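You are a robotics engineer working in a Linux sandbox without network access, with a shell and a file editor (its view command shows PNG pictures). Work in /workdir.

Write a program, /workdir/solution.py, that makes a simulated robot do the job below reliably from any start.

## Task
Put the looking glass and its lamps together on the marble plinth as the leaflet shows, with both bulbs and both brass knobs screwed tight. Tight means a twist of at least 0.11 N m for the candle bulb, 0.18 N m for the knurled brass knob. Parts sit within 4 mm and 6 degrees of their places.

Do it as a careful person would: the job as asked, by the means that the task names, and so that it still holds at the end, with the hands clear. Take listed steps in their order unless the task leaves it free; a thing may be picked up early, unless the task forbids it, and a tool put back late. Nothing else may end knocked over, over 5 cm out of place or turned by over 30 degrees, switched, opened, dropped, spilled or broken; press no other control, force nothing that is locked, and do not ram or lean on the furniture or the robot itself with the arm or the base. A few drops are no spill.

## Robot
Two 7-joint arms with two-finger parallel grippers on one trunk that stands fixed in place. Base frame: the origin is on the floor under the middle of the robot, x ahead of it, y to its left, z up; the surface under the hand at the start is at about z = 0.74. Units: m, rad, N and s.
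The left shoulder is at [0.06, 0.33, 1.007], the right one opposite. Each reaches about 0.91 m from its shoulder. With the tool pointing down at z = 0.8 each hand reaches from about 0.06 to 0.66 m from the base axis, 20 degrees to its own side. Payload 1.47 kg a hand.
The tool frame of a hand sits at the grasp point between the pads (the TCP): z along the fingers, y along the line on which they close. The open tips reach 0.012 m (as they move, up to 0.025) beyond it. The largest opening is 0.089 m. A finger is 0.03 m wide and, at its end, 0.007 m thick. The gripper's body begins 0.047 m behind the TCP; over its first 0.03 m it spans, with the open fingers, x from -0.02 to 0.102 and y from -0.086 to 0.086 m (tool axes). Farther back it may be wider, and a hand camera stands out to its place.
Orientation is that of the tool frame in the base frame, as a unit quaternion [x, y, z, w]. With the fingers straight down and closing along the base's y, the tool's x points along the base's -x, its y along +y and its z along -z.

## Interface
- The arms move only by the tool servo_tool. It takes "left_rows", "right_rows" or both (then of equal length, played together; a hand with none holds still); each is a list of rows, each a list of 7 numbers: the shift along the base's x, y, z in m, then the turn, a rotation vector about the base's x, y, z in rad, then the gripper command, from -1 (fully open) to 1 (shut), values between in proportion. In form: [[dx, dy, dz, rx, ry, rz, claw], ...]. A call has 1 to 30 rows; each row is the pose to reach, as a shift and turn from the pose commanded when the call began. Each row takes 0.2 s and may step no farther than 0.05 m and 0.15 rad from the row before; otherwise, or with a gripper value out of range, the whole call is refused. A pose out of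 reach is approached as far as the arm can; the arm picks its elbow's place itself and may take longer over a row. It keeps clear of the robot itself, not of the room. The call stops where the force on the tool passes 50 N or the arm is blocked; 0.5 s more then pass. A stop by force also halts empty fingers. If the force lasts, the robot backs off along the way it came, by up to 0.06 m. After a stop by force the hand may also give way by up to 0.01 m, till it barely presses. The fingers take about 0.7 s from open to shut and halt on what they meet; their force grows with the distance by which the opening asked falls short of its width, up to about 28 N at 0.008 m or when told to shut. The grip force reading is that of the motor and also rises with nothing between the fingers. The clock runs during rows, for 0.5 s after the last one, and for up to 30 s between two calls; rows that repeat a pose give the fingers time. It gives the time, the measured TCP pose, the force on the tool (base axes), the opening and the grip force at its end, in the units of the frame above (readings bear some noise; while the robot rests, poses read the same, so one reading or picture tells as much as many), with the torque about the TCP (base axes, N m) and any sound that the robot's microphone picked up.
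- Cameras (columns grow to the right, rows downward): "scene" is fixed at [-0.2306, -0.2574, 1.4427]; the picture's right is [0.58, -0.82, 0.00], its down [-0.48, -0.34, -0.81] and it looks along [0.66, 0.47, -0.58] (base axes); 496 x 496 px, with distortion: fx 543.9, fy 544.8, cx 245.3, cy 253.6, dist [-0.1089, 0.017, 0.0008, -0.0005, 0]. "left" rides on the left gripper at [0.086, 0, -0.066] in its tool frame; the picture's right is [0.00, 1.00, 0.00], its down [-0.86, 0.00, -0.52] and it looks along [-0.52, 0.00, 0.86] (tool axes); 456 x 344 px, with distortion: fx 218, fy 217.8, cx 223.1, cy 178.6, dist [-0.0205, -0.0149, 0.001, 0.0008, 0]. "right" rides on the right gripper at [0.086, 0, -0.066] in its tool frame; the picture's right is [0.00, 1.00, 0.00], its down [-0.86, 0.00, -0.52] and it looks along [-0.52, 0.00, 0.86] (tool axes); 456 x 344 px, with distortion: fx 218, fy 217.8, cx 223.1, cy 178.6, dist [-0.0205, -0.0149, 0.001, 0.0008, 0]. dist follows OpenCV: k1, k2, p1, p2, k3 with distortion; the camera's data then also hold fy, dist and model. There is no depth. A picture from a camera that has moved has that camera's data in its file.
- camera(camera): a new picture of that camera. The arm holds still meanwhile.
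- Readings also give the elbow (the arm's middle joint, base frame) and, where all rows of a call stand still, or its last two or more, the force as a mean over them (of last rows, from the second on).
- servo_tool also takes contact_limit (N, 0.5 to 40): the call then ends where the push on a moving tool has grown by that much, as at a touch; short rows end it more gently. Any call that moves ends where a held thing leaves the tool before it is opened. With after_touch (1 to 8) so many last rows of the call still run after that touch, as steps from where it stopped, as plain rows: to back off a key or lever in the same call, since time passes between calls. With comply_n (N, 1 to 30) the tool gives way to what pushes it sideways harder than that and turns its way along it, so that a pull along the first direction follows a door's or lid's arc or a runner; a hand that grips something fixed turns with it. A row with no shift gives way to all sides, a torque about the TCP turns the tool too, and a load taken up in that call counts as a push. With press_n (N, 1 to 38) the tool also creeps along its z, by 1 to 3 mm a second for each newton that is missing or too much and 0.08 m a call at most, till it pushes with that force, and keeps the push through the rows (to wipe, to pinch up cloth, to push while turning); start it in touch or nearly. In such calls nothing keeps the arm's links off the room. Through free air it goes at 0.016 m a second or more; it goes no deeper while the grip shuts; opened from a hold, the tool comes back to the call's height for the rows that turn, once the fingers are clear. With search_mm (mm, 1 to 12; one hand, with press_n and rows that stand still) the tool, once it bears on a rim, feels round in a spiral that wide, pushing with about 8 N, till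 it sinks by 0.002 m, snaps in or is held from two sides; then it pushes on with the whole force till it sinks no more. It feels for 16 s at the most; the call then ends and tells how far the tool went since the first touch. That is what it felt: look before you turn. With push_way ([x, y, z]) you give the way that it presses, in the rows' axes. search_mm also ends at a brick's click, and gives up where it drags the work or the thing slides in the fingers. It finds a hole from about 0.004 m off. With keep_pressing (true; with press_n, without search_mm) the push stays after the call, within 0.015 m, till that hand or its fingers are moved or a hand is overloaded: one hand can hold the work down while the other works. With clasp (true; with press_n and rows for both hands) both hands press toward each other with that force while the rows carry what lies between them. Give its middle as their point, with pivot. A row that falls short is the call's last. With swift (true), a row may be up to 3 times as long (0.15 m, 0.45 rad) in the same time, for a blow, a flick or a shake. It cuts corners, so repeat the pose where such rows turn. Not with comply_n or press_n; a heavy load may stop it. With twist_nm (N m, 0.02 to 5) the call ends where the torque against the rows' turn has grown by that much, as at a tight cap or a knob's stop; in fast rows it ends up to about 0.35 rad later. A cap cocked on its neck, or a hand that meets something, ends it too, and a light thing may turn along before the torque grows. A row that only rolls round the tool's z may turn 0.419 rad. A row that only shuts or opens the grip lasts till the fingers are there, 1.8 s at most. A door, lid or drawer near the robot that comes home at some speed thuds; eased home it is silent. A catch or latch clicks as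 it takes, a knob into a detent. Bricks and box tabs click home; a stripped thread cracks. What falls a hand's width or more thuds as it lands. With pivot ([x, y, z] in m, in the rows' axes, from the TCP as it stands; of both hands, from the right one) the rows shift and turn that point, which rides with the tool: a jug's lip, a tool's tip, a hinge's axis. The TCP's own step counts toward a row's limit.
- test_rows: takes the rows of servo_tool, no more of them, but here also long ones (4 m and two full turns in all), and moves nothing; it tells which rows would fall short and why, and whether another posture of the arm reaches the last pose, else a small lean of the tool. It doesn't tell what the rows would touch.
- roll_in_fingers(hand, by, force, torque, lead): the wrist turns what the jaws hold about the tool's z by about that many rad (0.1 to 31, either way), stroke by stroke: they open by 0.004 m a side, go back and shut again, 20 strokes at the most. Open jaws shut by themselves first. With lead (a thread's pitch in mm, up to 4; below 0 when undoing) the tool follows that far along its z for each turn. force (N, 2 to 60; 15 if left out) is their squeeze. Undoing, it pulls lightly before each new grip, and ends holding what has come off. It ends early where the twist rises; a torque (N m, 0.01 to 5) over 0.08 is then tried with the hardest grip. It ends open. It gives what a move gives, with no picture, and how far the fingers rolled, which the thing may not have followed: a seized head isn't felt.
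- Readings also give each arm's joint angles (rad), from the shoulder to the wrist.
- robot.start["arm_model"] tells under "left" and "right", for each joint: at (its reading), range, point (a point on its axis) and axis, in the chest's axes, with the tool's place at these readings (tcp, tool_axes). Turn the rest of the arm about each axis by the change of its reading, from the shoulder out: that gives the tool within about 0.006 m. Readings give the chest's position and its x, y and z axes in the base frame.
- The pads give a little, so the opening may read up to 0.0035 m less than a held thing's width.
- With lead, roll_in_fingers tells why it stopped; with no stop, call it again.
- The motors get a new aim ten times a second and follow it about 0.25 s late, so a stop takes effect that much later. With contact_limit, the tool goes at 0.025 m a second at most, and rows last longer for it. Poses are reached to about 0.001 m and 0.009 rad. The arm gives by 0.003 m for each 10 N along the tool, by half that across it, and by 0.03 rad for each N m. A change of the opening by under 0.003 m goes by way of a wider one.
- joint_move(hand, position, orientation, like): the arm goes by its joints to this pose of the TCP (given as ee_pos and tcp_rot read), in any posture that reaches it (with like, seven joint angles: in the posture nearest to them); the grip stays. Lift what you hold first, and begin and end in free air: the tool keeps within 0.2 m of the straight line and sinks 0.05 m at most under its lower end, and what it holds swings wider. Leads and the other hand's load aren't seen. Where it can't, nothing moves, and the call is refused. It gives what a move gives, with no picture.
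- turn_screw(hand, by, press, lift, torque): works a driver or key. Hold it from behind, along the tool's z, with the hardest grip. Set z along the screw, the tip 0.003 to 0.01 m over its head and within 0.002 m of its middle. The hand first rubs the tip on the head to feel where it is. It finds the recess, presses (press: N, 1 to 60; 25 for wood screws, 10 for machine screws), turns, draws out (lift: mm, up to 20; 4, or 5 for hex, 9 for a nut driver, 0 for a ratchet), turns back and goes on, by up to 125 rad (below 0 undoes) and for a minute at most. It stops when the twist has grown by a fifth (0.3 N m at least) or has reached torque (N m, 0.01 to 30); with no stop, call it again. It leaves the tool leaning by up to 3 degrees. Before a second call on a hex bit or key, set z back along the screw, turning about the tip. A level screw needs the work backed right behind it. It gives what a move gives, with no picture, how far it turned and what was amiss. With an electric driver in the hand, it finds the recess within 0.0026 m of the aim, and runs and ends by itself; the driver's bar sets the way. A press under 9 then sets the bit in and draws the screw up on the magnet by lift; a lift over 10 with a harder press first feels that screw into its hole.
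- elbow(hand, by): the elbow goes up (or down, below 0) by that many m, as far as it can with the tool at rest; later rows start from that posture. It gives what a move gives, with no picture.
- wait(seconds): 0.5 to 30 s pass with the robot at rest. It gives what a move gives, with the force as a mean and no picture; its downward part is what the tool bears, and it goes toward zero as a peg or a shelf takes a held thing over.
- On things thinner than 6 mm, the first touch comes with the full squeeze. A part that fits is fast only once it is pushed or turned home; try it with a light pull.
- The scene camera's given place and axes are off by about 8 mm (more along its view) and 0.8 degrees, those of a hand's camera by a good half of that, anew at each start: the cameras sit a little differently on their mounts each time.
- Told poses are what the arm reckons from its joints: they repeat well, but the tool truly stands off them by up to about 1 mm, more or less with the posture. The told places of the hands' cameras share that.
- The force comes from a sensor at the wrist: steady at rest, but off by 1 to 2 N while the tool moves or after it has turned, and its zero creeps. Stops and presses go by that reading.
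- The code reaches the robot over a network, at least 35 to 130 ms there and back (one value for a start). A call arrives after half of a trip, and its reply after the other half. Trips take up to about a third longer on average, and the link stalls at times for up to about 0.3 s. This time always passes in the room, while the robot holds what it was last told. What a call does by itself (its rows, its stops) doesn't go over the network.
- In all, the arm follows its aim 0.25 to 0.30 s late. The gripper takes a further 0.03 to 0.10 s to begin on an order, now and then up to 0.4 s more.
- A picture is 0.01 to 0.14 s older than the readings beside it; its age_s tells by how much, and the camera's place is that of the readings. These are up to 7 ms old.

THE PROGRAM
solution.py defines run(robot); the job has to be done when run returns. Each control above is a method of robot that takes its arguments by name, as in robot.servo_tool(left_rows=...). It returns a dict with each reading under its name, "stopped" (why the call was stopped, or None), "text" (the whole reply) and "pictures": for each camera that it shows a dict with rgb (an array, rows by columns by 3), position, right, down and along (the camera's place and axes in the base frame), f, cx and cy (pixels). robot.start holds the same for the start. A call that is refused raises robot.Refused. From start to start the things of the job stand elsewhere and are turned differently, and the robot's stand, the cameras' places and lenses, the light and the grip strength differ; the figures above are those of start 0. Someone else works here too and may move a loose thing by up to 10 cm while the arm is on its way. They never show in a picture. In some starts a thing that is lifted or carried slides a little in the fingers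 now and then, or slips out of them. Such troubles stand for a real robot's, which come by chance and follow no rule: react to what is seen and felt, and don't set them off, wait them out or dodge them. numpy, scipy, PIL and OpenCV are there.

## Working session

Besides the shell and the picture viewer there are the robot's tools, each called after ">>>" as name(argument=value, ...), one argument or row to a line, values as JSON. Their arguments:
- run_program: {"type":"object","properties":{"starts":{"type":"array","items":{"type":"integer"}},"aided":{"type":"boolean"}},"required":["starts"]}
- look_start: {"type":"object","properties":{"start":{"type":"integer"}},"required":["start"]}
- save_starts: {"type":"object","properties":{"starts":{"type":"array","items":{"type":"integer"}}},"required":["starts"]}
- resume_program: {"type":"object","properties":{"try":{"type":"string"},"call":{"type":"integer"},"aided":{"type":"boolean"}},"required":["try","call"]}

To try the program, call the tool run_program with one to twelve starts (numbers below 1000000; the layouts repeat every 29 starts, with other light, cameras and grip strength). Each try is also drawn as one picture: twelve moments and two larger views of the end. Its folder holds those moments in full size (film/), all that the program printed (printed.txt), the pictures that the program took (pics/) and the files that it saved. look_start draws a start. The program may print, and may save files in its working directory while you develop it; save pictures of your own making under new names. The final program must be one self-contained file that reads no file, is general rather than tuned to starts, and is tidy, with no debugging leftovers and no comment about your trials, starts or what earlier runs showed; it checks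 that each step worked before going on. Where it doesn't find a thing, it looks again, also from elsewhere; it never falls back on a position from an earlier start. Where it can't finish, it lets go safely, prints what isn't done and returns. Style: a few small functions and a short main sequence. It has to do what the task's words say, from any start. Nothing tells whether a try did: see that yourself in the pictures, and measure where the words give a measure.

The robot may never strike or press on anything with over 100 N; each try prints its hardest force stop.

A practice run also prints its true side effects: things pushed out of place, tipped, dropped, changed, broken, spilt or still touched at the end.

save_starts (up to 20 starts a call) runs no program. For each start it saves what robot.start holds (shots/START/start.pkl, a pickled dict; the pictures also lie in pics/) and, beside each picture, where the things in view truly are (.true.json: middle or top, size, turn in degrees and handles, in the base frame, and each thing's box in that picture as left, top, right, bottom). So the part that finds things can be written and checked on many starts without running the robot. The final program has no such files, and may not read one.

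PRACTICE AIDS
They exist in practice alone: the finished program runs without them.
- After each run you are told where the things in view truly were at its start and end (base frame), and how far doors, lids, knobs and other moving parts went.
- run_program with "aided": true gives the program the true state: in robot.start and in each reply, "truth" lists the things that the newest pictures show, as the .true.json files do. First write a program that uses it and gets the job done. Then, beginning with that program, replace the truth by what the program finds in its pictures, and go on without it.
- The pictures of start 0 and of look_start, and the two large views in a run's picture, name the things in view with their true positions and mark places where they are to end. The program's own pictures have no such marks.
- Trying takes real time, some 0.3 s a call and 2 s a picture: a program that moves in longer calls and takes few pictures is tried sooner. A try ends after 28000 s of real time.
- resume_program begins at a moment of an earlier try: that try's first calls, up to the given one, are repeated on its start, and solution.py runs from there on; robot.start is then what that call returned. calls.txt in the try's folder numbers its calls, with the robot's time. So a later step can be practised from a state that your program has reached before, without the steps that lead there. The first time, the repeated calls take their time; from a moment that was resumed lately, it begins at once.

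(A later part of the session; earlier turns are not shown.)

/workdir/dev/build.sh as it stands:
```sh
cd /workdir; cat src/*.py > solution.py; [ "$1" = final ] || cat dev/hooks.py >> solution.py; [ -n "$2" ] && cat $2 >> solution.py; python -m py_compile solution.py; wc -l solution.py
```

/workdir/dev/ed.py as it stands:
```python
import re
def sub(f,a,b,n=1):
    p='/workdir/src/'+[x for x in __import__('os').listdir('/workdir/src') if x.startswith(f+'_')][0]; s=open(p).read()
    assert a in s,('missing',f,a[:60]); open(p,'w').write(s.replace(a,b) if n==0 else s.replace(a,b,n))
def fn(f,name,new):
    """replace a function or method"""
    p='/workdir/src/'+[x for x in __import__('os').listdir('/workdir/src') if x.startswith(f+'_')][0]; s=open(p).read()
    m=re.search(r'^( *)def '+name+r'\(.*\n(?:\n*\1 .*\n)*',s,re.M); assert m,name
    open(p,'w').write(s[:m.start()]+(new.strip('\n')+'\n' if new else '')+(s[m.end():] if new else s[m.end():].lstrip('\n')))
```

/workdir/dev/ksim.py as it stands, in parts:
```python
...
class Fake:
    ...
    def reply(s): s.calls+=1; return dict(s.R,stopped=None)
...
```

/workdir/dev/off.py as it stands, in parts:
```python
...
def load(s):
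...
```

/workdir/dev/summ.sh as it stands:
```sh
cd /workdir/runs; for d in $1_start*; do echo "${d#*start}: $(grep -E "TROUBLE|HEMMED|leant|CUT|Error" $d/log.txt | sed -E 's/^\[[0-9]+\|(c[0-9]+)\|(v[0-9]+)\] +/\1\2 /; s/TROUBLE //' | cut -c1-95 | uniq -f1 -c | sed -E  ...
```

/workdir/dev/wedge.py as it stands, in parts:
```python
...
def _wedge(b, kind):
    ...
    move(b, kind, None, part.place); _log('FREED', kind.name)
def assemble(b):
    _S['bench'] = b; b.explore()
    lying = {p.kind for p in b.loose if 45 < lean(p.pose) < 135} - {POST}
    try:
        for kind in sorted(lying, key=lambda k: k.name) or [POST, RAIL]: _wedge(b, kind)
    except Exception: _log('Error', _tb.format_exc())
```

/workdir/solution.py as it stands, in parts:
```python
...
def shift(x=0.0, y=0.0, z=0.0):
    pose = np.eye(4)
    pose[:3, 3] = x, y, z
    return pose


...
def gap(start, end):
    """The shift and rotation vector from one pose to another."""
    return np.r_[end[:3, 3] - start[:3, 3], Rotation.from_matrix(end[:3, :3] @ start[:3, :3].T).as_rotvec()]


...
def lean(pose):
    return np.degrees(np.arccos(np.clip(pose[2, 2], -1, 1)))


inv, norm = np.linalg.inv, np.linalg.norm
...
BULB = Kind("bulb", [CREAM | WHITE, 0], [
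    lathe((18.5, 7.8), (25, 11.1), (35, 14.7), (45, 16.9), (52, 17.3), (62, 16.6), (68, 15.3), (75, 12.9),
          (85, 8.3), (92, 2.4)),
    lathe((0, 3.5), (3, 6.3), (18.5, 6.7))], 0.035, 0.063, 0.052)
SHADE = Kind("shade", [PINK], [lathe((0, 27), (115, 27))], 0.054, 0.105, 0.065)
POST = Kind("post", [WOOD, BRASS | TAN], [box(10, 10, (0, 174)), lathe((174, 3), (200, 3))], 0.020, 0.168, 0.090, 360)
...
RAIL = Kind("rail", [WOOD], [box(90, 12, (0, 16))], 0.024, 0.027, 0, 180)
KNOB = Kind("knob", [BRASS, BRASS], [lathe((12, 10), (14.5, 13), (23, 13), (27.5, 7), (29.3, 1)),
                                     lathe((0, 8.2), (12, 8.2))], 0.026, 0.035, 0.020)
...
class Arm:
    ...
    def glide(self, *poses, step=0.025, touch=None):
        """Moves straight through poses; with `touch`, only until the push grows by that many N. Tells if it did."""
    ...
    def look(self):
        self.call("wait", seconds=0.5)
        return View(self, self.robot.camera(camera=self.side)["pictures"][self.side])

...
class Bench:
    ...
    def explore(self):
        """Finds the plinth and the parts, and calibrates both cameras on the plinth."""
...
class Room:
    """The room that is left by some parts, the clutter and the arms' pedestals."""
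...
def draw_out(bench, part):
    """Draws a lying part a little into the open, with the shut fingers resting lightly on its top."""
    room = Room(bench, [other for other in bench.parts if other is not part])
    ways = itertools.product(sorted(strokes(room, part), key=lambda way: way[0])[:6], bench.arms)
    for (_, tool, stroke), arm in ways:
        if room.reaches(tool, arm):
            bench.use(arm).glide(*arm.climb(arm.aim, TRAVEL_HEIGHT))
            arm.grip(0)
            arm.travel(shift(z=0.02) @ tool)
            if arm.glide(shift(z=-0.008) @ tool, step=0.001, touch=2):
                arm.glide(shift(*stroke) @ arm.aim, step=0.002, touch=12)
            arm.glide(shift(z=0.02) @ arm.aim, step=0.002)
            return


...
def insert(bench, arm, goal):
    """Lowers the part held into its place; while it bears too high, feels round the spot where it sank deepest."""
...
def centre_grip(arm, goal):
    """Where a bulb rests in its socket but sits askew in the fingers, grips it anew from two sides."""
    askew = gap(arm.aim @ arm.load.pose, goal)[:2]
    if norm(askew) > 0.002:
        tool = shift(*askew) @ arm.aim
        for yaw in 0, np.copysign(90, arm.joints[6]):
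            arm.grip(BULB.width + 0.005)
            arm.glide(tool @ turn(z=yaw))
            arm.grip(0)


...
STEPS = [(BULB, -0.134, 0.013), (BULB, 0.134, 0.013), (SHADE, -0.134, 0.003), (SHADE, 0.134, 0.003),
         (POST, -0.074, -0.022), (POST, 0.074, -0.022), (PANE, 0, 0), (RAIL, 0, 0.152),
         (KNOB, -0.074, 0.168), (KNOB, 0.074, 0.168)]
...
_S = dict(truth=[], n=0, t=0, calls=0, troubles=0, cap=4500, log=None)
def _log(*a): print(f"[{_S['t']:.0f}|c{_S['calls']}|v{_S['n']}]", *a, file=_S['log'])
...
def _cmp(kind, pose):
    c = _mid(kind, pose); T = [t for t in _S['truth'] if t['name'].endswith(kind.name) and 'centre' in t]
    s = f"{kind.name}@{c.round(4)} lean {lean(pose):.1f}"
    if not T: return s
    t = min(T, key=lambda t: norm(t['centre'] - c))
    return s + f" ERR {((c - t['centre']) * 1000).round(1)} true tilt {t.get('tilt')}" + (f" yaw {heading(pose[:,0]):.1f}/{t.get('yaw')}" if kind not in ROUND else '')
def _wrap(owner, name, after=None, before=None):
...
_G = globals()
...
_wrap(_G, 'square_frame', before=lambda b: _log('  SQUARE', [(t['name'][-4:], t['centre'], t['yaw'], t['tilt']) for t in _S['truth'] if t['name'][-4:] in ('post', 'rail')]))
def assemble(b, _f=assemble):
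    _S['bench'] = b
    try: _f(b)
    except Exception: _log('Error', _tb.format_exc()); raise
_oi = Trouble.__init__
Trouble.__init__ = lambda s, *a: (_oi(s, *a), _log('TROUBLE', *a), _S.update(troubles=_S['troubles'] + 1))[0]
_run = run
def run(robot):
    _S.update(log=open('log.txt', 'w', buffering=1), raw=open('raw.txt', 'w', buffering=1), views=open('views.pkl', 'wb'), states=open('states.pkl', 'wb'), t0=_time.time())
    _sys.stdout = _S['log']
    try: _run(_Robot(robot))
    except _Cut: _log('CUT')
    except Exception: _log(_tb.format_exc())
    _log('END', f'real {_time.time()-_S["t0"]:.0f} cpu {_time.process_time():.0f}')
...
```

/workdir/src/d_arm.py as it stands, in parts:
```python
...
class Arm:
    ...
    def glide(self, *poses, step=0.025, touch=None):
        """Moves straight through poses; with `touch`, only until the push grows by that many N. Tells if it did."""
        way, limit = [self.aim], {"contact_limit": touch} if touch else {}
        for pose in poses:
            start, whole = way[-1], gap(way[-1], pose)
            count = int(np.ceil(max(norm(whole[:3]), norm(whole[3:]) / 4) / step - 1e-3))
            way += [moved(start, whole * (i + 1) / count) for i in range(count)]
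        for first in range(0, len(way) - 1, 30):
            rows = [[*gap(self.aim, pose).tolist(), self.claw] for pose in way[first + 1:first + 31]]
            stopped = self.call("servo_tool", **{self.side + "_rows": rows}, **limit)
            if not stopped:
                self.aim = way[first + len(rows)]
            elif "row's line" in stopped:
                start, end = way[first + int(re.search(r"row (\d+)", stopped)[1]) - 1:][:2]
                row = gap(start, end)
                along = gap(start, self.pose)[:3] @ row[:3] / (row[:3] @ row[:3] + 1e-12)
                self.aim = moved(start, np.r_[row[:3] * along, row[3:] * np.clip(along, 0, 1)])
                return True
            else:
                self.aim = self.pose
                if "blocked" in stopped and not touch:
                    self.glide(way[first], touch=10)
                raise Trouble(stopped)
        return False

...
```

>>> run_program(
  starts=[5,6,0,9],
  aided=true,
)

```text
start 5: the program ran to its end; ended at 329 s after 194 calls; force stops 0; side effects: none; picture: runs/034_start5/film.png
truly, at the start (base frame, m): frosted lamp shade middle [0.543, -0.122, 0.805], turned 165.0 degrees; grooved post middle [0.425, 0.518, 0.758], turned -90.0 degrees; frosted lamp shade middle [0.377, 0.066, 0.805], turned -56.0 degrees; grooved post middle [0.425, 0.448, 0.758], turned -90.0 degrees; two-sided mirror pane middle [0.585, 0.453, 0.823], turned -90.0 degrees; top rail middle [0.341, 0.335, 0.756], turned 4.0 degrees; candle bulb middle [0.48, -0.267, 0.757], turned 28.0 degrees; knurled brass knob middle [0.463, 0.379, 0.762], turned 36.0 degrees; candle bulb middle [0.281, 0.032, 0.786], turned -73.0 degrees; knurled brass knob middle [0.302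, 0.192, 0.762], turned 6.0 degrees; marble plinth middle [0.515, 0.168, 0.778], turned -90.0 degrees; green felt board middle [0.455, 0.168, 0.756], turned -90.0 degrees; looking glass leaflet middle [0.748, 0.056, 0.873], turned -87.0 degrees
truly, at the end (base frame, m): frosted lamp shade middle [0.543, -0.122, 0.805], turned 165.0 degrees; grooved post middle [0.425, 0.518, 0.758], turned -90.0 degrees; frosted lamp shade middle [0.377, 0.066, 0.805], turned -56.0 degrees; grooved post middle [0.425, 0.448, 0.758], turned -90.0 degrees; two-sided mirror pane middle [0.585, 0.453, 0.823], turned -90.0 degrees; top rail middle [0.341, 0.335, 0.756], turned 4.0 degrees; candle bulb middle [0.366, 0.243, 0.766], turned 180.0 degrees; candle bulb middle [0.281, 0.032, 0.786], turned -73.0 degrees; knurled brass knob middle [0.302, 0.192, 0.762], turned 6.0 degrees; pink t-shirt middle [0.734, -0.356, 0.781], its own corners (two of the hem, then the upper outer ends) [[0.815, -0.359, 0.745], [0.729, -0.379, 0.746], [0.714, -0.274, 0.755], [0.792, -0.415, 0.75]], the middle of its top edge [0.639, -0.302, 0.745], 16% lying open; small washing tub middle [0.74, -0.352, 0.785], turned 90.0 degrees; marble plinth middle [0.515, 0.168, 0.778], turned -90.0 degrees

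start 6: the program ran to its end; ended at 1681 s after 811 calls; force stops 0; side effects: none; picture: runs/034_start6/film.png
truly, at the start (base frame, m): frosted lamp shade middle [0.264, 0.027, 0.805], turned -49.0 degrees; grooved post middle [0.375, 0.568, 0.758], turned -90.0 degrees; frosted lamp shade middle [0.409, -0.272, 0.766], turned 9.0 degrees; grooved post middle [0.375, 0.498, 0.758], turned -90.0 degrees; two-sided mirror pane middle [0.535, 0.503, 0.823], turned -90.0 degrees; top rail middle [0.254, 0.212, 0.756], turned 77.0 degrees; candle bulb middle [0.32, -0.198, 0.756], turned 17.0 degrees; knurled brass knob middle [0.446, 0.429, 0.762], turned 18.0 degrees; candle bulb middle [0.464, -0.027, 0.794], turned -133.0 degrees; knurled brass knob middle [0.624, 0.213, 0.755], turned 71.0 degrees; marble plinth middle [0.465, 0.218, 0.778], turned -90.0 degrees; green felt board middle [0.405, 0.218, 0.756], turned -90.0 degrees; pink t-shirt middle [0.684, -0.306, 0.781], its own corners (two of the hem, then the upper outer ends) [[0.765, -0.309, 0.745], [0.679, -0.329, 0.746], [0.663, -0.224, 0.755], [0.742, -0.365, 0.75]], the middle of its top edge [0.589, -0.252, 0.745], 16% lying open; small washing tub middle [0.69, -0.302, 0.785], turned 90.0 degrees; looking glass leaflet middle [0.734, 0.22, 0.873], turned -94.0 degrees
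truly, at the end (base frame, m): frosted lamp shade middle [0.264, 0.027, 0.805], turned -49.0 degrees; grooved post middle [0.375, 0.568, 0.758], turned -90.0 degrees; frosted lamp shade middle [0.42, -0.117, 0.805], turned -123.0 degrees; grooved post middle [0.375, 0.498, 0.758], turned -90.0 degrees; two-sided mirror pane middle [0.535, 0.503, 0.823], turned -90.0 degrees; top rail middle [0.254, 0.212, 0.756], turned 77.0 degrees; candle bulb middle [0.521, -0.12, 0.794], turned -18.0 degrees; knurled brass knob middle [0.446, 0.429, 0.762], turned 18.0 degrees; candle bulb middle [0.464, -0.027, 0.794], turned -133.0 degrees; knurled brass knob middle [0.32, 0.12, 0.76], turned 159.0 degrees; pink t-shirt middle [0.684, -0.306, 0.781], its own corners (two of the hem, then the upper outer ends) [[0.765, -0.309, 0.745], [0.679, -0.329, 0.746], [0.663, -0.224, 0.755], [0.742, -0.365, 0.75]], the middle of its top edge [0.589, -0.252, 0.745], 16% lying open; small washing tub middle [0.69, -0.302, 0.785], turned 90.0 degrees; looking glass leaflet middle [0.734, 0.22, 0.873], turned -94.0 degrees; marble plinth middle [0.465, 0.218, 0.778], turned -90.0 degrees

start 0: the program ran to its end; ended at 191 s after 113 calls; force stops 0; side effects: none; picture: runs/034_start0/film.png
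truly, at the start (base frame, m): frosted lamp shade middle [0.326, 0.123, 0.805], turned -113.0 degrees; grooved post middle [0.375, 0.568, 0.758], turned -90.0 degrees; frosted lamp shade middle [0.413, 0.0, 0.805], turned 95.0 degrees; grooved post middle [0.375, 0.498, 0.758], turned -90.0 degrees; two-sided mirror pane middle [0.535, 0.503, 0.823], turned -90.0 degrees; top rail middle [0.36, 0.276, 0.756], turned 102.0 degrees; candle bulb middle [0.546, 0.178, 0.794], turned 65.0 degrees; knurled brass knob middle [0.391, -0.141, 0.762], turned -78.0 degrees; candle bulb middle [0.269, -0.183, 0.786], turned -145.0 degrees; knurled brass knob middle [0.46, -0.083, 0.762], turned -58.0 degrees; marble plinth middle [0.465, 0.218, 0.778], turned -90.0 degrees; green felt board middle [0.405, 0.218, 0.756], turned -90.0 degrees; looking glass leaflet middle [0.719, 0.194, 0.873], turned -96.0 degrees
truly, at the end (base frame, m): frosted lamp shade middle [0.326, 0.123, 0.805], turned -113.0 degrees; grooved post middle [0.375, 0.568, 0.758], turned -90.0 degrees; frosted lamp shade middle [0.413, 0.0, 0.805], turned 95.0 degrees; grooved post middle [0.375, 0.498, 0.758], turned -90.0 degrees; two-sided mirror pane middle [0.535, 0.503, 0.823], turned -90.0 degrees; top rail middle [0.36, 0.276, 0.756], turned 102.0 degrees; candle bulb middle [0.546, 0.178, 0.794], turned 65.0 degrees; knurled brass knob middle [0.391, -0.141, 0.762], turned -78.0 degrees; candle bulb middle [0.269, -0.183, 0.786], turned -145.0 degrees; knurled brass knob middle [0.46, -0.083, 0.762], turned -58.0 degrees; pink t-shirt middle [0.684, -0.306, 0.781], its own corners (two of the hem, then the upper outer ends) [[0.765, -0.31, 0.745], [0.679, -0.329, 0.746], [0.663, -0.224, 0.755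], [0.742, -0.365, 0.75]], the middle of its top edge [0.589, -0.253, 0.745], 16% lying open; small washing tub middle [0.69, -0.302, 0.785], turned 90.0 degrees; looking glass leaflet middle [0.719, 0.194, 0.873], turned -96.0 degrees; marble plinth middle [0.465, 0.218, 0.778], turned -90.0 degrees

start 9: the program ran to its end; ended at 1757 s after 799 calls; force stops 0; side effects: vm plinth is still touched; picture: runs/034_start9/film.png
truly, at the start (base frame, m): frosted lamp shade middle [0.434, -0.26, 0.766], turned 171.0 degrees; grooved post middle [0.375, 0.568, 0.758], turned -90.0 degrees; frosted lamp shade middle [0.25, 0.105, 0.805], turned -156.0 degrees; grooved post middle [0.375, 0.498, 0.758], turned -90.0 degrees; two-sided mirror pane middle [0.535, 0.503, 0.823], turned -90.0 degrees; top rail middle [0.276, 0.285, 0.756], turned -99.0 degrees; candle bulb middle [0.386, -0.086, 0.794], turned 28.0 degrees; knurled brass knob middle [0.371, 0.172, 0.762], turned 76.0 degrees; candle bulb middle [0.535, -0.189, 0.786], turned -136.0 degrees; knurled brass knob middle [0.555, 0.028, 0.762], turned 130.0 degrees; marble plinth middle [0.465, 0.218, 0.778], turned -90.0 degrees; green felt board middle [0.405, 0.218, 0.756], turned -90.0 degrees; looking glass leaflet middle [0.695, 0.159, 0.873], turned -91.0 degrees
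truly, at the end (base frame, m): frosted lamp shade middle [0.386, 0.277, 0.774], turned -180.0 degrees; grooved post middle [0.375, 0.568, 0.758], turned -90.0 degrees; frosted lamp shade middle [0.25, 0.105, 0.805], turned -156.0 degrees; grooved post middle [0.375, 0.498, 0.758], turned -90.0 degrees; two-sided mirror pane middle [0.535, 0.503, 0.823], turned -90.0 degrees; top rail middle [0.276, 0.285, 0.756], turned -99.0 degrees; candle bulb middle [0.386, -0.086, 0.794], turned 28.0 degrees; knurled brass knob middle [0.371, 0.172, 0.762], turned 76.0 degrees; candle bulb middle [0.535, -0.189, 0.786], turned -136.0 degrees; knurled brass knob middle [0.555, 0.028, 0.762], turned 130.0 degrees; green felt board middle [0.405, 0.218, 0.756], turned -90.0 degrees; marble plinth middle [0.465, 0.218, 0.778], turned -90.0 degrees; looking glass leaflet middle [0.695, 0.159, 0.873], turned -91.0 degrees; pink t-shirt middle [0.684, -0.306, 0.781], its own corners (two of the hem, then the upper outer ends) [[0.765, -0.309, 0.745], [0.679, -0.329, 0.746], [0.663, -0.224, 0.755], [0.742, -0.365, 0.75]], the middle of its top edge [0.589, -0.252, 0.745], 16% lying open; small washing tub middle [0.69, -0.302, 0.785], turned 90.0 degrees
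```

```bash
cd /workdir; for s in 5 6 0 9; do echo "== $s"; grep -E "WEDGED|FREED|TROUBLE|DRAW|approach|plan |Error|CUT" runs/034_start$s/log.txt | sed -E 's/ +/ /g; s/^\[[0-9]+\|/[/' | cut -c1-135; done
```

```text
== 5
[c113|v32] plan right pick [ 0.48 -0.273] yaw -91 tilt 0 c 0.1 -> [0.427 0.173 0.767] lean 92 
[c124|v34] approach bulb@[ 0.48 -0.2664 0.7582] lean 94.4 ERR [0. 0.6 1.2] true tilt 95 like [0.8, 0.84]
[c142|v34] WEDGED bulb
[c171|v42] plan left pick [0.429 0.23 ] yaw -89 tilt 15 c 4.0 -> [0.342 0.202 0.765] lean 90 
[c182|v44] approach bulb@[0.4287 0.2204 0.7656] lean 94.7 ERR [-1.3 0.4 0.6] true tilt 95 like [0.74, 0.7]
[c192|v44] FREED bulb
== 6
[c113|v32] plan left pick [ 0.32 -0.193] yaw -85 tilt 0 c 0.9 -> [0.377 0.214 0.767] lean 92 
[c125|v34] approach bulb@[ 0.3202 -0.1987 0.7569] lean 76.8 ERR [ 0.2 -0.7 0.9] true tilt 78 like [0.76, 0.64]
[c143|v34] WEDGED bulb
[c172|v42] plan left pick [0.403 0.16 ] yaw 84 tilt 15 c 21.5 -> [ 0.52 -0.12 0.748] lean 0 
[c180|v43] approach REPLAN bulb@[0.4017 0.1512 0.7647] lean 82.8 ERR [ -1.3 -12.8 -1.3] true tilt 95 like [0.45, 0.53]
[c180|v43] plan left pick [0.403 0.16 ] yaw -96 tilt 15 c 21.1 -> [ 0.472 -0.148 0.765] lean 90 HEMMED
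[c187|v44] TROUBLE the hand met something on its way to the bulb
[c187|v44] DRAW OUT bulb@[0.4016 0.1514 0.7647] lean 82.8 ERR [ -1.4 -12.6 -1.3] true tilt 95
[c211|v48] plan right pick [0.383 0.16 ] yaw -101 tilt 30 c 8.6 -> [ 0.52 -0.12 0.748] lean 0 
[c223|v50] approach bulb@[0.3845 0.1718 0.7652] lean 78.8 ERR [-0.5 0.8 1.2] true tilt 80 like [0.83, 0.6]
[c233|v50] FREED bulb
[c248|v54] plan left pick [0.609 0.213] yaw 1 tilt 15 c 1.9 -> [0.382 0.204 0.762] lean 92 
[c259|v56] approach knob@[0.6232 0.2131 0.7543] lean 111.2 ERR [-0.8 0.1 -0.7] true tilt 111 like [0.75, 0.79]
[c277|v56] WEDGED knob
[c306|v64] plan left pick [0.407 0.219] yaw -75 tilt 0 c 25.0 -> [0.324 0.123 0.756] lean 72 
[c314|v65] approach REPLAN knob@[0.4071 0.2205 0.7611] lean 96.2 ERR [0.1 0.5 0.1] true tilt 95 like [0.64, 0.59]
[c314|v65] plan left pick [0.407 0.219] yaw 102 tilt 0 c 23.7 -> [0.316 0.123 0.756] lean 72 HEMMED
[c321|v66] TROUBLE the hand met something on its way to the knob
[c321|v66] DRAW OUT knob@[0.4072 0.2206 0.7609] lean 95.7 ERR [ 0.2 0.6 -0.1] true tilt 95
[c343|v70] plan left pick [0.401 0.238] yaw 103 tilt 30 c 24.1 -> [0.33 0.06 0.748] lean 0 
[c351|v71] approach REPLAN knob@[0.4052 0.22 0.7611] lean 93.8 ERR [0.2 1. 0.1] true tilt 95 like [0.62, 0.73]
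[c351|v71] plan left pick [0.407 0.213] yaw 100 tilt 30 c 25.8 -> [0.324 0.123 0.756] lean 72 HEMMED
[c359|v72] TROUBLE the hand met something on its way to the knob
[c359|v72] DRAW OUT knob@[0.4055 0.2199 0.7609] lean 90.3 ERR [ 0.5 0.9 -0.1] true tilt 95
[c381|v76] plan left pick [0.4 0.224] yaw -77 tilt 30 c 25.9 -> [0.307 0.106 0.756] lean 72 
[c389|v77] approach REPLAN knob@[0.4012 0.2194 0.7613] lean 87.3 ERR [0.2 0.4 0.3] true tilt 95 like [0.69, 0.49]
[c389|v77] plan left pick [0.401 0.221] yaw 103 tilt 15 c 25.2 -> [ 0.432 -0.113 0.756] lean 72 HEMMED
[c396|v78] TROUBLE the hand met something on its way to the knob
[c396|v78] DRAW OUT knob@[0.4015 0.2193 0.7611] lean 91.3 ERR [0.5 0.3 0.1] true tilt 95
[c457|v94] plan left pick [0.394 0.236] yaw -80 tilt 30 c 25.1 -> [0.307 0.116 0.756] lean 72 
[c465|v95] approach REPLAN knob@[0.397 0.2187 0.7611] lean 85.1 ERR [-0. 0.7 0.1] true tilt 95 like [0.6, 0.57]
[c465|v95] plan left pick [0.394 0.237] yaw 99 tilt 30 c 26.6 -> [0.33 0.06 0.748] lean 0 HEMMED
[c472|v96] TROUBLE the hand met something on its way to the knob
[c472|v96] DRAW OUT knob@[0.3973 0.2185 0.7612] lean 93.1 ERR [0.3 0.5 0.2] true tilt 95
[c494|v100] plan left pick [0.392 0.231] yaw -87 tilt 0 c 15.3 -> [0.324 0.133 0.756] lean 72 
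[c502|v101] approach REPLAN knob@[0.3922 0.2181 0.7612] lean 97.9 ERR [0.2 0.1 0.2] true tilt 95 like [0.68, 0.68]
[c502|v101] plan left pick [0.392 0.227] yaw 92 tilt 15 c 15.2 -> [0.324 0.133 0.756] lean 72 HEMMED
[c509|v102] TROUBLE the hand met something on its way to the knob
[c509|v102] DRAW OUT knob@[0.3922 0.218 0.7613] lean 97.4 ERR [0.2 0. 0.3] true tilt 95
[c533|v106] plan left pick [0.379 0.219] yaw -97 tilt 15 c 3.1 -> [0.327 0.132 0.756] lean 72 
[c544|v108] approach knob@[0.3787 0.218 0.7614] lean 95.2 ERR [-0.3 0. 0.4] true tilt 95 like [0.66, 0.69]
[c554|v108] FREED knob
[c570|v112] plan right pick [ 0.411 -0.285] yaw -81 tilt 30 c 0.1 -> [0.368 0.276 0.779] lean 92 
[c581|v114] approach shade@[ 0.4084 -0.2718 0.768 ] lean 90.3 ERR [-0.6 0.2 2. ] true tilt 90 like [0.82, 0.84]
[c600|v114] WEDGED shade
[c629|v122] plan right pick [0.393 0.205] yaw -90 tilt 30 c 19.5 -> [ 0.42 -0.12 0.748] lean 0 
[c638|v123] approach REPLAN shade@[0.3927 0.2193 0.7751] lean 90.7 ERR [-0.3 0.3 0.1] true tilt 90 like [0.8, 0.76]
[c638|v123] plan left pick [0.393 0.233] yaw 90 tilt 30 c 20.1 -> [ 0.42 -0.12 0.748] lean 0 HEMMED
[c647|v124] TROUBLE the hand met something on its way to the shade
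[c647|v124] DRAW OUT shade@[0.3929 0.2189 0.7752] lean 90.4 ERR [-0.1 -0.1 0.2] true tilt 90
[c671|v128] plan right pick [0.386 0.205] yaw -90 tilt 30 c 22.4 -> [ 0.42 -0.12 0.748] lean 0 
[c680|v129] approach REPLAN shade@[0.3856 0.2193 0.7747] lean 90.8 ERR [-0.4 0.3 0.7] true tilt 90 like [0.78, 0.72]
[c680|v129] plan left pick [0.386 0.23 ] yaw -90 tilt 15 c 20.5 -> [ 0.478 -0.12 0.775] lean 90 HEMMED
[c689|v130] TROUBLE the hand met something on its way to the shade
[c689|v130] DRAW OUT shade@[0.3856 0.2193 0.7747] lean 90.9 ERR [-0.4 0.3 0.7] true tilt 90
[c713|v134] plan left pick [0.386 0.223] yaw 90 tilt 15 c 18.4 -> [ 0.363 -0.12 0.775] lean 90 
[c721|v135] approach REPLAN shade@[0.3864 0.2189 0.7744] lean 90.2 ERR [ 0.4 -0.1 0.4] true tilt 90 like [0.78, 0.83]
[c721|v135] plan left pick [0.386 0.232] yaw 90 tilt 30 c 21.3 -> [ 0.42 -0.12 0.748] lean 0 HEMMED
[c728|v136] TROUBLE the hand met something on its way to the shade
[c728|v136] DRAW OUT shade@[0.3862 0.2187 0.7747] lean 89.8 ERR [ 0.2 -0.3 0.7] true tilt 90
[c788|v152] plan right pick [0.367 0.206] yaw -90 tilt 30 c 6.3 -> [ 0.42 -0.12 0.748] lean 0 
[c800|v154] approach shade@[0.3668 0.2194 0.7761] lean 90.5 ERR [-0.2 0.4 1.1] true tilt 90 like [0.8, 0.84]
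[c809|v154] FREED shade
== 0
[c111|v32] TROUBLE there is no way to take the post
[c111|v32] Error Traceback (most recent call last):
== 9
[c113|v32] plan right pick [ 0.433 -0.27 ] yaw -99 tilt 15 c 0.1 -> [0.369 0.335 0.779] lean 92 
[c124|v34] approach shade@[ 0.4348 -0.2595 0.7663] lean 89.8 ERR [0.8 0.5 0.3] true tilt 90 like [0.78, 0.86]
[c143|v34] WEDGED shade
[c172|v42] plan right pick [0.394 0.264] yaw -90 tilt 30 c 18.7 -> [ 0.47 -0.12 0.748] lean 0 
[c181|v43] approach REPLAN shade@[0.3933 0.2774 0.7754] lean 90.8 ERR [0.3 0.4 0.4] true tilt 90 like [0.82, 0.68]
[c181|v43] plan left pick [0.393 0.291] yaw 90 tilt 30 c 20.5 -> [0.33 0.05 0.748] lean 0 HEMMED
[c190|v44] TROUBLE the hand met something on its way to the shade
[c190|v44] DRAW OUT shade@[0.3935 0.2772 0.7755] lean 90.5 ERR [0.5 0.2 0.5] true tilt 90
[c212|v48] plan right pick [0.394 0.264] yaw -90 tilt 30 c 21.7 -> [ 0.47 -0.12 0.748] lean 0 
[c220|v49] approach REPLAN shade@[0.3936 0.2775 0.7752] lean 90.8 ERR [0.6 0.5 0.2] true tilt 90 like [0.89, 0.72]
[c220|v49] plan left pick [0.394 0.285] yaw -90 tilt 0 c 19.6 -> [ 0.459 -0.111 0.775] lean 90 HEMMED
[c229|v50] TROUBLE the hand met something on its way to the shade
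[c229|v50] DRAW OUT shade@[0.3937 0.2776 0.7752] lean 90.7 ERR [0.7 0.6 0.2] true tilt 90
[c251|v54] plan left pick [0.394 0.285] yaw 90 tilt 0 c 19.0 -> [ 0.529 -0.02 0.775] lean 90 
[c259|v55] approach REPLAN shade@[0.394 0.2771 0.7748] lean 90.0 ERR [ 1. -0.9 -0.2] true tilt 90 like [0.89, 0.86]
[c259|v55] plan left pick [0.394 0.291] yaw 90 tilt 30 c 21.5 -> [0.33 0.05 0.748] lean 0 HEMMED
[c266|v56] TROUBLE the hand met something on its way to the shade
[c266|v56] DRAW OUT shade@[0.3939 0.277 0.775 ] lean 89.8 ERR [ 0.9 -1. 0. ] true tilt 90
[c327|v72] plan left pick [0.394 0.291] yaw -90 tilt 30 c 19.2 -> [ 0.515 -0.126 0.775] lean 90 
[c335|v73] approach REPLAN shade@[0.3938 0.2773 0.7753] lean 90.5 ERR [ 0.8 -0.7 0.3] true tilt 90 like [0.82, 0.89]
[c335|v73] plan left pick [0.394 0.264] yaw 90 tilt 30 c 19.1 -> [ 0.515 -0.126 0.775] lean 90 HEMMED
[c343|v74] TROUBLE the hand met something on its way to the shade
[c343|v74] DRAW OUT shade@[0.3937 0.2773 0.775 ] lean 89.9 ERR [ 0.7 -0.7 -0. ] true tilt 90
[c365|v78] plan left pick [0.394 0.273] yaw -90 tilt 15 c 20.0 -> [ 0.529 -0.02 0.775] lean 90 
[c373|v79] approach REPLAN shade@[0.394 0.2774 0.7747] lean 90.2 ERR [ 1. -0.6 -0.3] true tilt 90 like [0.9, 0.81]
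[c373|v79] plan left pick [0.394 0.282] yaw 90 tilt 15 c 19.9 -> [ 0.529 -0.02 0.775] lean 90 HEMMED
[c380|v80] TROUBLE the hand met something on its way to the shade
[c380|v80] DRAW OUT shade@[0.394 0.2773 0.7749] lean 90.1 ERR [ 1. -0.7 -0.1] true tilt 90
[c402|v84] plan left pick [0.394 0.273] yaw 90 tilt 15 c 20.6 -> [ 0.459 -0.111 0.775] lean 90 
[c410|v85] approach REPLAN shade@[0.394 0.2771 0.7753] lean 90.0 ERR [ 1. -0.9 0.3] true tilt 90 like [0.91, 0.83]
[c410|v85] plan left pick [0.394 0.281] yaw -90 tilt 15 c 20.7 -> [ 0.459 -0.111 0.775] lean 90 HEMMED
[c417|v86] TROUBLE the hand met something on its way to the shade
[c417|v86] DRAW OUT shade@[0.3938 0.2774 0.7755] lean 90.4 ERR [ 0.8 -0.6 0.5] true tilt 90
[c477|v102] plan right pick [0.394 0.264] yaw -90 tilt 30 c 26.0 -> [ 0.47 -0.12 0.748] lean 0 
[c486|v103] approach REPLAN shade@[0.3934 0.2776 0.7757] lean 90.7 ERR [0.4 0.6 0.7] true tilt 90 like [0.84, 0.75]
[c486|v103] plan left pick [0.393 0.291] yaw 90 tilt 30 c 27.0 -> [0.33 0.05 0.748] lean 0 HEMMED
[c495|v104] TROUBLE the hand met something on its way to the shade
[c495|v104] DRAW OUT shade@[0.3936 0.2774 0.7757] lean 90.6 ERR [ 0.6 -0.6 0.7] true tilt 90
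[c517|v108] plan left pick [0.394 0.27 ] yaw -90 tilt 0 c 22.9 -> [ 0.529 -0.02 0.775] lean 90 
[c525|v109] approach REPLAN shade@[0.3939 0.2775 0.7753] lean 90.4 ERR [ 0.9 -0.5 0.3] true tilt 90 like [0.9, 0.82]
[c525|v109] plan left pick [0.394 0.279] yaw 90 tilt 30 c 21.9 -> [ 0.515 -0.014 0.775] lean 90 HEMMED
[c532|v110] TROUBLE the hand met something on its way to the shade
[c532|v110] DRAW OUT shade@[0.3938 0.2773 0.7754] lean 90.0 ERR [ 0.8 -0.7 0.4] true tilt 90
[c554|v114] plan left pick [0.394 0.27 ] yaw 90 tilt 0 c 22.8 -> [ 0.459 -0.111 0.775] lean 90 
[c562|v115] approach REPLAN shade@[0.3941 0.2771 0.7748] lean 90.0 ERR [ 1.1 0.1 -0.2] true tilt 90 like [0.91, 0.87]
[c562|v115] plan left pick [0.394 0.276] yaw -90 tilt 30 c 21.7 -> [ 0.515 -0.014 0.775] lean 90 HEMMED
[c569|v116] TROUBLE the hand met something on its way to the shade
[c569|v116] DRAW OUT shade@[0.394 0.2773 0.7751] lean 90.1 ERR [ 1. -0.7 0.1] true tilt 90
[c630|v132] plan left pick [0.394 0.267] yaw 90 tilt 15 c 23.9 -> [ 0.556 -0.085 0.775] lean 90 
[c638|v133] approach REPLAN shade@[0.394 0.2771 0.7749] lean 90.3 ERR [ 1. -0.9 -0.1] true tilt 90 like [0.89, 0.84]
[c638|v133] plan left pick [0.394 0.288] yaw -90 tilt 15 c 24.1 -> [ 0.556 -0.085 0.775] lean 90 HEMMED
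[c645|v134] TROUBLE the hand met something on its way to the shade
[c645|v134] DRAW OUT shade@[0.3939 0.2772 0.7752] lean 90.1 ERR [0.9 0.2 0.2] true tilt 90
[c667|v138] plan right pick [0.394 0.264] yaw -90 tilt 30 c 28.9 -> [ 0.47 -0.12 0.748] lean 0 
[c676|v139] approach REPLAN shade@[0.3935 0.2776 0.7754] lean 90.5 ERR [0.5 0.6 0.4] true tilt 90 like [0.89, 0.77]
[c676|v139] plan left pick [0.393 0.273] yaw 90 tilt 15 c 26.8 -> [ 0.459 -0.111 0.775] lean 90 HEMMED
[c685|v140] TROUBLE the hand met something on its way to the shade
[c685|v140] DRAW OUT shade@[0.3936 0.2773 0.7755] lean 90.5 ERR [0.6 0.3 0.5] true tilt 90
[c707|v144] plan left pick [0.387 0.282] yaw -90 tilt 15 c 25.2 -> [ 0.459 -0.111 0.775] lean 90 
[c715|v145] approach REPLAN shade@[0.387 0.2776 0.7746] lean 90.3 ERR [1. 0.6 0.6] true tilt 90 like [0.65, 0.84]
[c715|v145] plan left pick [0.387 0.291] yaw -90 tilt 30 c 25.1 -> [ 0.515 -0.126 0.775] lean 90 HEMMED
[c722|v146] TROUBLE the hand met something on its way to the shade
[c722|v146] DRAW OUT shade@[0.3871 0.2775 0.7746] lean 90.2 ERR [1.1 0.5 0.6] true tilt 90
[c783|v162] plan left pick [0.387 0.264] yaw 90 tilt 30 c 25.0 -> [ 0.515 -0.126 0.775] lean 90 
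[c791|v163] approach REPLAN shade@[0.387 0.2771 0.7744] lean 89.9 ERR [1. 0.1 0.4] true tilt 90 like [0.87, 0.86]
[c791|v163] plan left pick [0.387 0.291] yaw 90 tilt 30 c 28.4 -> [0.33 0.05 0.748] lean 0 HEMMED
[c799|v164] TROUBLE the hand met something on its way to the shade
[c799|v164] DRAW OUT shade@[0.387 0.2769 0.7747] lean 89.6 ERR [ 1. -0.1 0.7] true tilt 90
[c800|v164] CUT
```

```bash
cd /workdir; f(){ awk -v a=$2 -v b=$3 '$1>=a && $1<=b' runs/034_start$1/raw.txt | sed -E 's/ q \[.*\] el \[[^]]*\]//; s/servo_tool //' | cut -c1-215; echo; }; f 9 193 199; f 6 190 197; f 6 324 330; f 6 651 657
```

```text
193 joint_move left 368.0 [0.4012, 0.2772, 1.0505] F [-0.8, 0.3, -0.7] M [0.01, -0.12, -0.02] w 0.0 19.4 
194 left 370.5 [0.4007, 0.2775, 0.8474] F [-0.9, 0.7, -0.7] M [-0.03, -0.14, -0.03] w 0.0 19.6 
195 left 375.8 [0.4017, 0.2773, 0.8268] F [0.0, -0.2, 0.4] M [0.02, 0.0, 0.0] w 0.0 18.4 stopped in row 23 (left hand): the force on the tool changed by as much as was asked; the commanded pose now lies on the row's
196 left 380.5 [0.3619, 0.2771, 0.8265] F [-0.2, -0.1, 0.0] M [0.02, -0.04, -0.01] w 0.0 19.4 
197 left 383.2 [0.3621, 0.2777, 0.8474] F [0.0, -0.2, -0.5] M [0.04, 0.0, -0.01] w 0.0 19.3 
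198 left 385.8 [0.3614, 0.2778, 1.0498] F [0.2, -0.1, 0.0] M [0.03, 0.02, -0.01] w 0.0 19.6 
199 joint_move left 389.0 [0.3641, 0.3176, 1.0507] F [0.8, -0.8, 0.4] M [0.03, 0.12, -0.04] w 0.0 19.4 

190 right 333.0 [0.6201, -0.4797, 1.0699] F [-0.9, 0.9, 0.1] M [-0.18, -0.08, 0.01] w 0.0 16.7 
191 joint_move right 335.9 [0.4106, 0.1603, 1.0503] F [-0.2, 0.3, 0.4] M [-0.04, -0.03, -0.01] w 0.0 16.6 
192 right 338.4 [0.4109, 0.16, 0.8291] F [-0.5, 0.3, 1.1] M [-0.05, -0.08, -0.01] w 0.0 16.5 
193 right 344.0 [0.4108, 0.1603, 0.8066] F [-0.2, -0.1, 0.9] M [0.01, -0.01, 0.0] w 0.0 16.0 stopped in row 25 (right hand): the force on the tool changed by as much as was asked; the commanded pose now lies on the 
194 right 348.7 [0.3709, 0.1641, 0.8066] F [-0.2, -0.5, 1.8] M [0.02, 0.01, -0.01] w 0.0 16.5 
195 right 351.4 [0.3711, 0.164, 0.8258] F [0.2, -0.2, 0.0] M [0.01, 0.04, -0.01] w 0.0 16.3 
196 right 354.0 [0.371, 0.1638, 1.0493] F [-0.3, 0.4, -0.3] M [-0.05, -0.05, -0.01] w 0.0 16.5 
197 joint_move right 357.6 [0.6204, -0.4791, 1.0697] F [-0.7, 1.2, -0.3] M [-0.23, -0.06, 0.02] w 0.0 16.5 

324 joint_move left 609.9 [0.3999, 0.2188, 1.0501] F [-1.3, 0.0, 0.4] M [0.02, -0.14, 0.01] w 0.0 15.4 
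325 left 612.6 [0.3994, 0.2188, 0.8186] F [-1.1, -0.2, 0.4] M [0.06, -0.1, 0.02] w 0.0 14.9 
326 left 617.8 [0.3996, 0.2189, 0.7981] F [0.2, 0.0, 0.2] M [0.01, 0.03, 0.01] w 0.0 14.9 stopped in row 23 (left hand): the force on the tool changed by as much as was asked; the commanded pose now lies on the row'
327 left 622.5 [0.36, 0.2104, 0.7984] F [0.0, 0.2, -0.4] M [-0.05, 0.02, 0.0] w 0.0 15.3 
328 left 625.1 [0.3603, 0.2104, 0.8177] F [0.1, 0.4, -0.1] M [-0.06, 0.03, 0.0] w 0.0 15.1 
329 left 627.9 [0.3603, 0.2107, 1.0505] F [-0.2, 0.4, -0.2] M [-0.06, -0.02, 0.0] w 0.0 14.7 
330 joint_move left 629.3 [0.3631, 0.1977, 1.0498] F [0.4, 0.3, -0.3] M [-0.05, 0.04, -0.01] w 0.0 14.4 

651 joint_move right 1322.7 [0.4009, 0.2192, 1.0501] F [1.2, -0.2, -0.1] M [0.08, 0.14, -0.05] w 0.0 14.4 
652 right 1325.1 [0.401, 0.2191, 0.8477] F [1.1, -0.1, 0.4] M [0.06, 0.13, -0.05] w 0.0 15.4 
653 right 1330.6 [0.4006, 0.2194, 0.8258] F [-0.1, -0.1, 0.5] M [0.02, -0.02, 0.01] w 0.0 14.1 stopped in row 24 (right hand): the force on the tool changed by as much as was asked; the commanded pose now lies on th
654 right 1335.3 [0.3609, 0.2194, 0.8255] F [0.3, -0.2, 0.1] M [0.02, 0.04, -0.01] w 0.0 14.5 
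655 right 1338.1 [0.3609, 0.2193, 0.8458] F [-0.1, 0.6, 0.2] M [-0.1, -0.01, -0.01] w 0.0 14.8 
656 right 1340.7 [0.3614, 0.219, 1.0499] F [-0.1, -0.2, -0.6] M [0.02, -0.02, 0.0] w 0.0 14.8 
657 joint_move right 1344.4 [0.6202, -0.4793, 1.0701] F [-1.2, 1.0, -0.8] M [-0.19, -0.13, 0.01] w 0.0 15.0 
```

```bash
cd /workdir && python - <<'E'
import sys; sys.path.insert(0,'dev')
from ed import *
sub('f','''                arm.glide(shift(*stroke) @ arm.aim, step=0.002, touch=12)
''','''                pressing = shift(z=-0.0015) @ arm.aim
                arm.glide(pressing, shift(*stroke) @ pressing, step=0.0015, touch=15)
''')
s=open('dev/wedge.py').read()
s=s[:s.index('def assemble')]+'''def assemble(b, _f=assemble):
    _S['bench'] = b; b.explore(); b.explore = lambda: None
    lying = {p.kind for p in b.loose if 45 < lean(p.pose) < 135} - {POST}
    if SHADE not in lying:
        del STEPS[2:]; return _f(b)
    for kind in [POST, KNOB] if BULB in lying else [RAIL, POST] if KNOB in lying else [SHADE]:
        keep = set_downs, Room.is_handy
        try: _wedge(b, kind)
        except Exception: _log('Error', _tb.format_exc()); _G['set_downs'], Room.is_handy = keep
def _peek(arm, tag):
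    arm.look(); _log('  HELD', tag, _cmp(arm.load.kind, arm.pose @ arm.load.pose), 'w', arm.opening, 'F', arm.reply[arm.side+'_force'])
_wrap(_G, 'centre_grip', lambda r, _, arm, g: _peek(arm, 'centred'), lambda arm, g: _peek(arm, f'askew {norm(gap(arm.aim @ arm.load.pose, g)[:2])*1000:.1f}'))
'''
open('dev/wedge.py','w').write(s)
E
sh dev/build.sh dev dev/wedge.py; sed -i 's/if norm(askew) > 0.002:/if True:/' solution.py
```

```text
1399 solution.py
```

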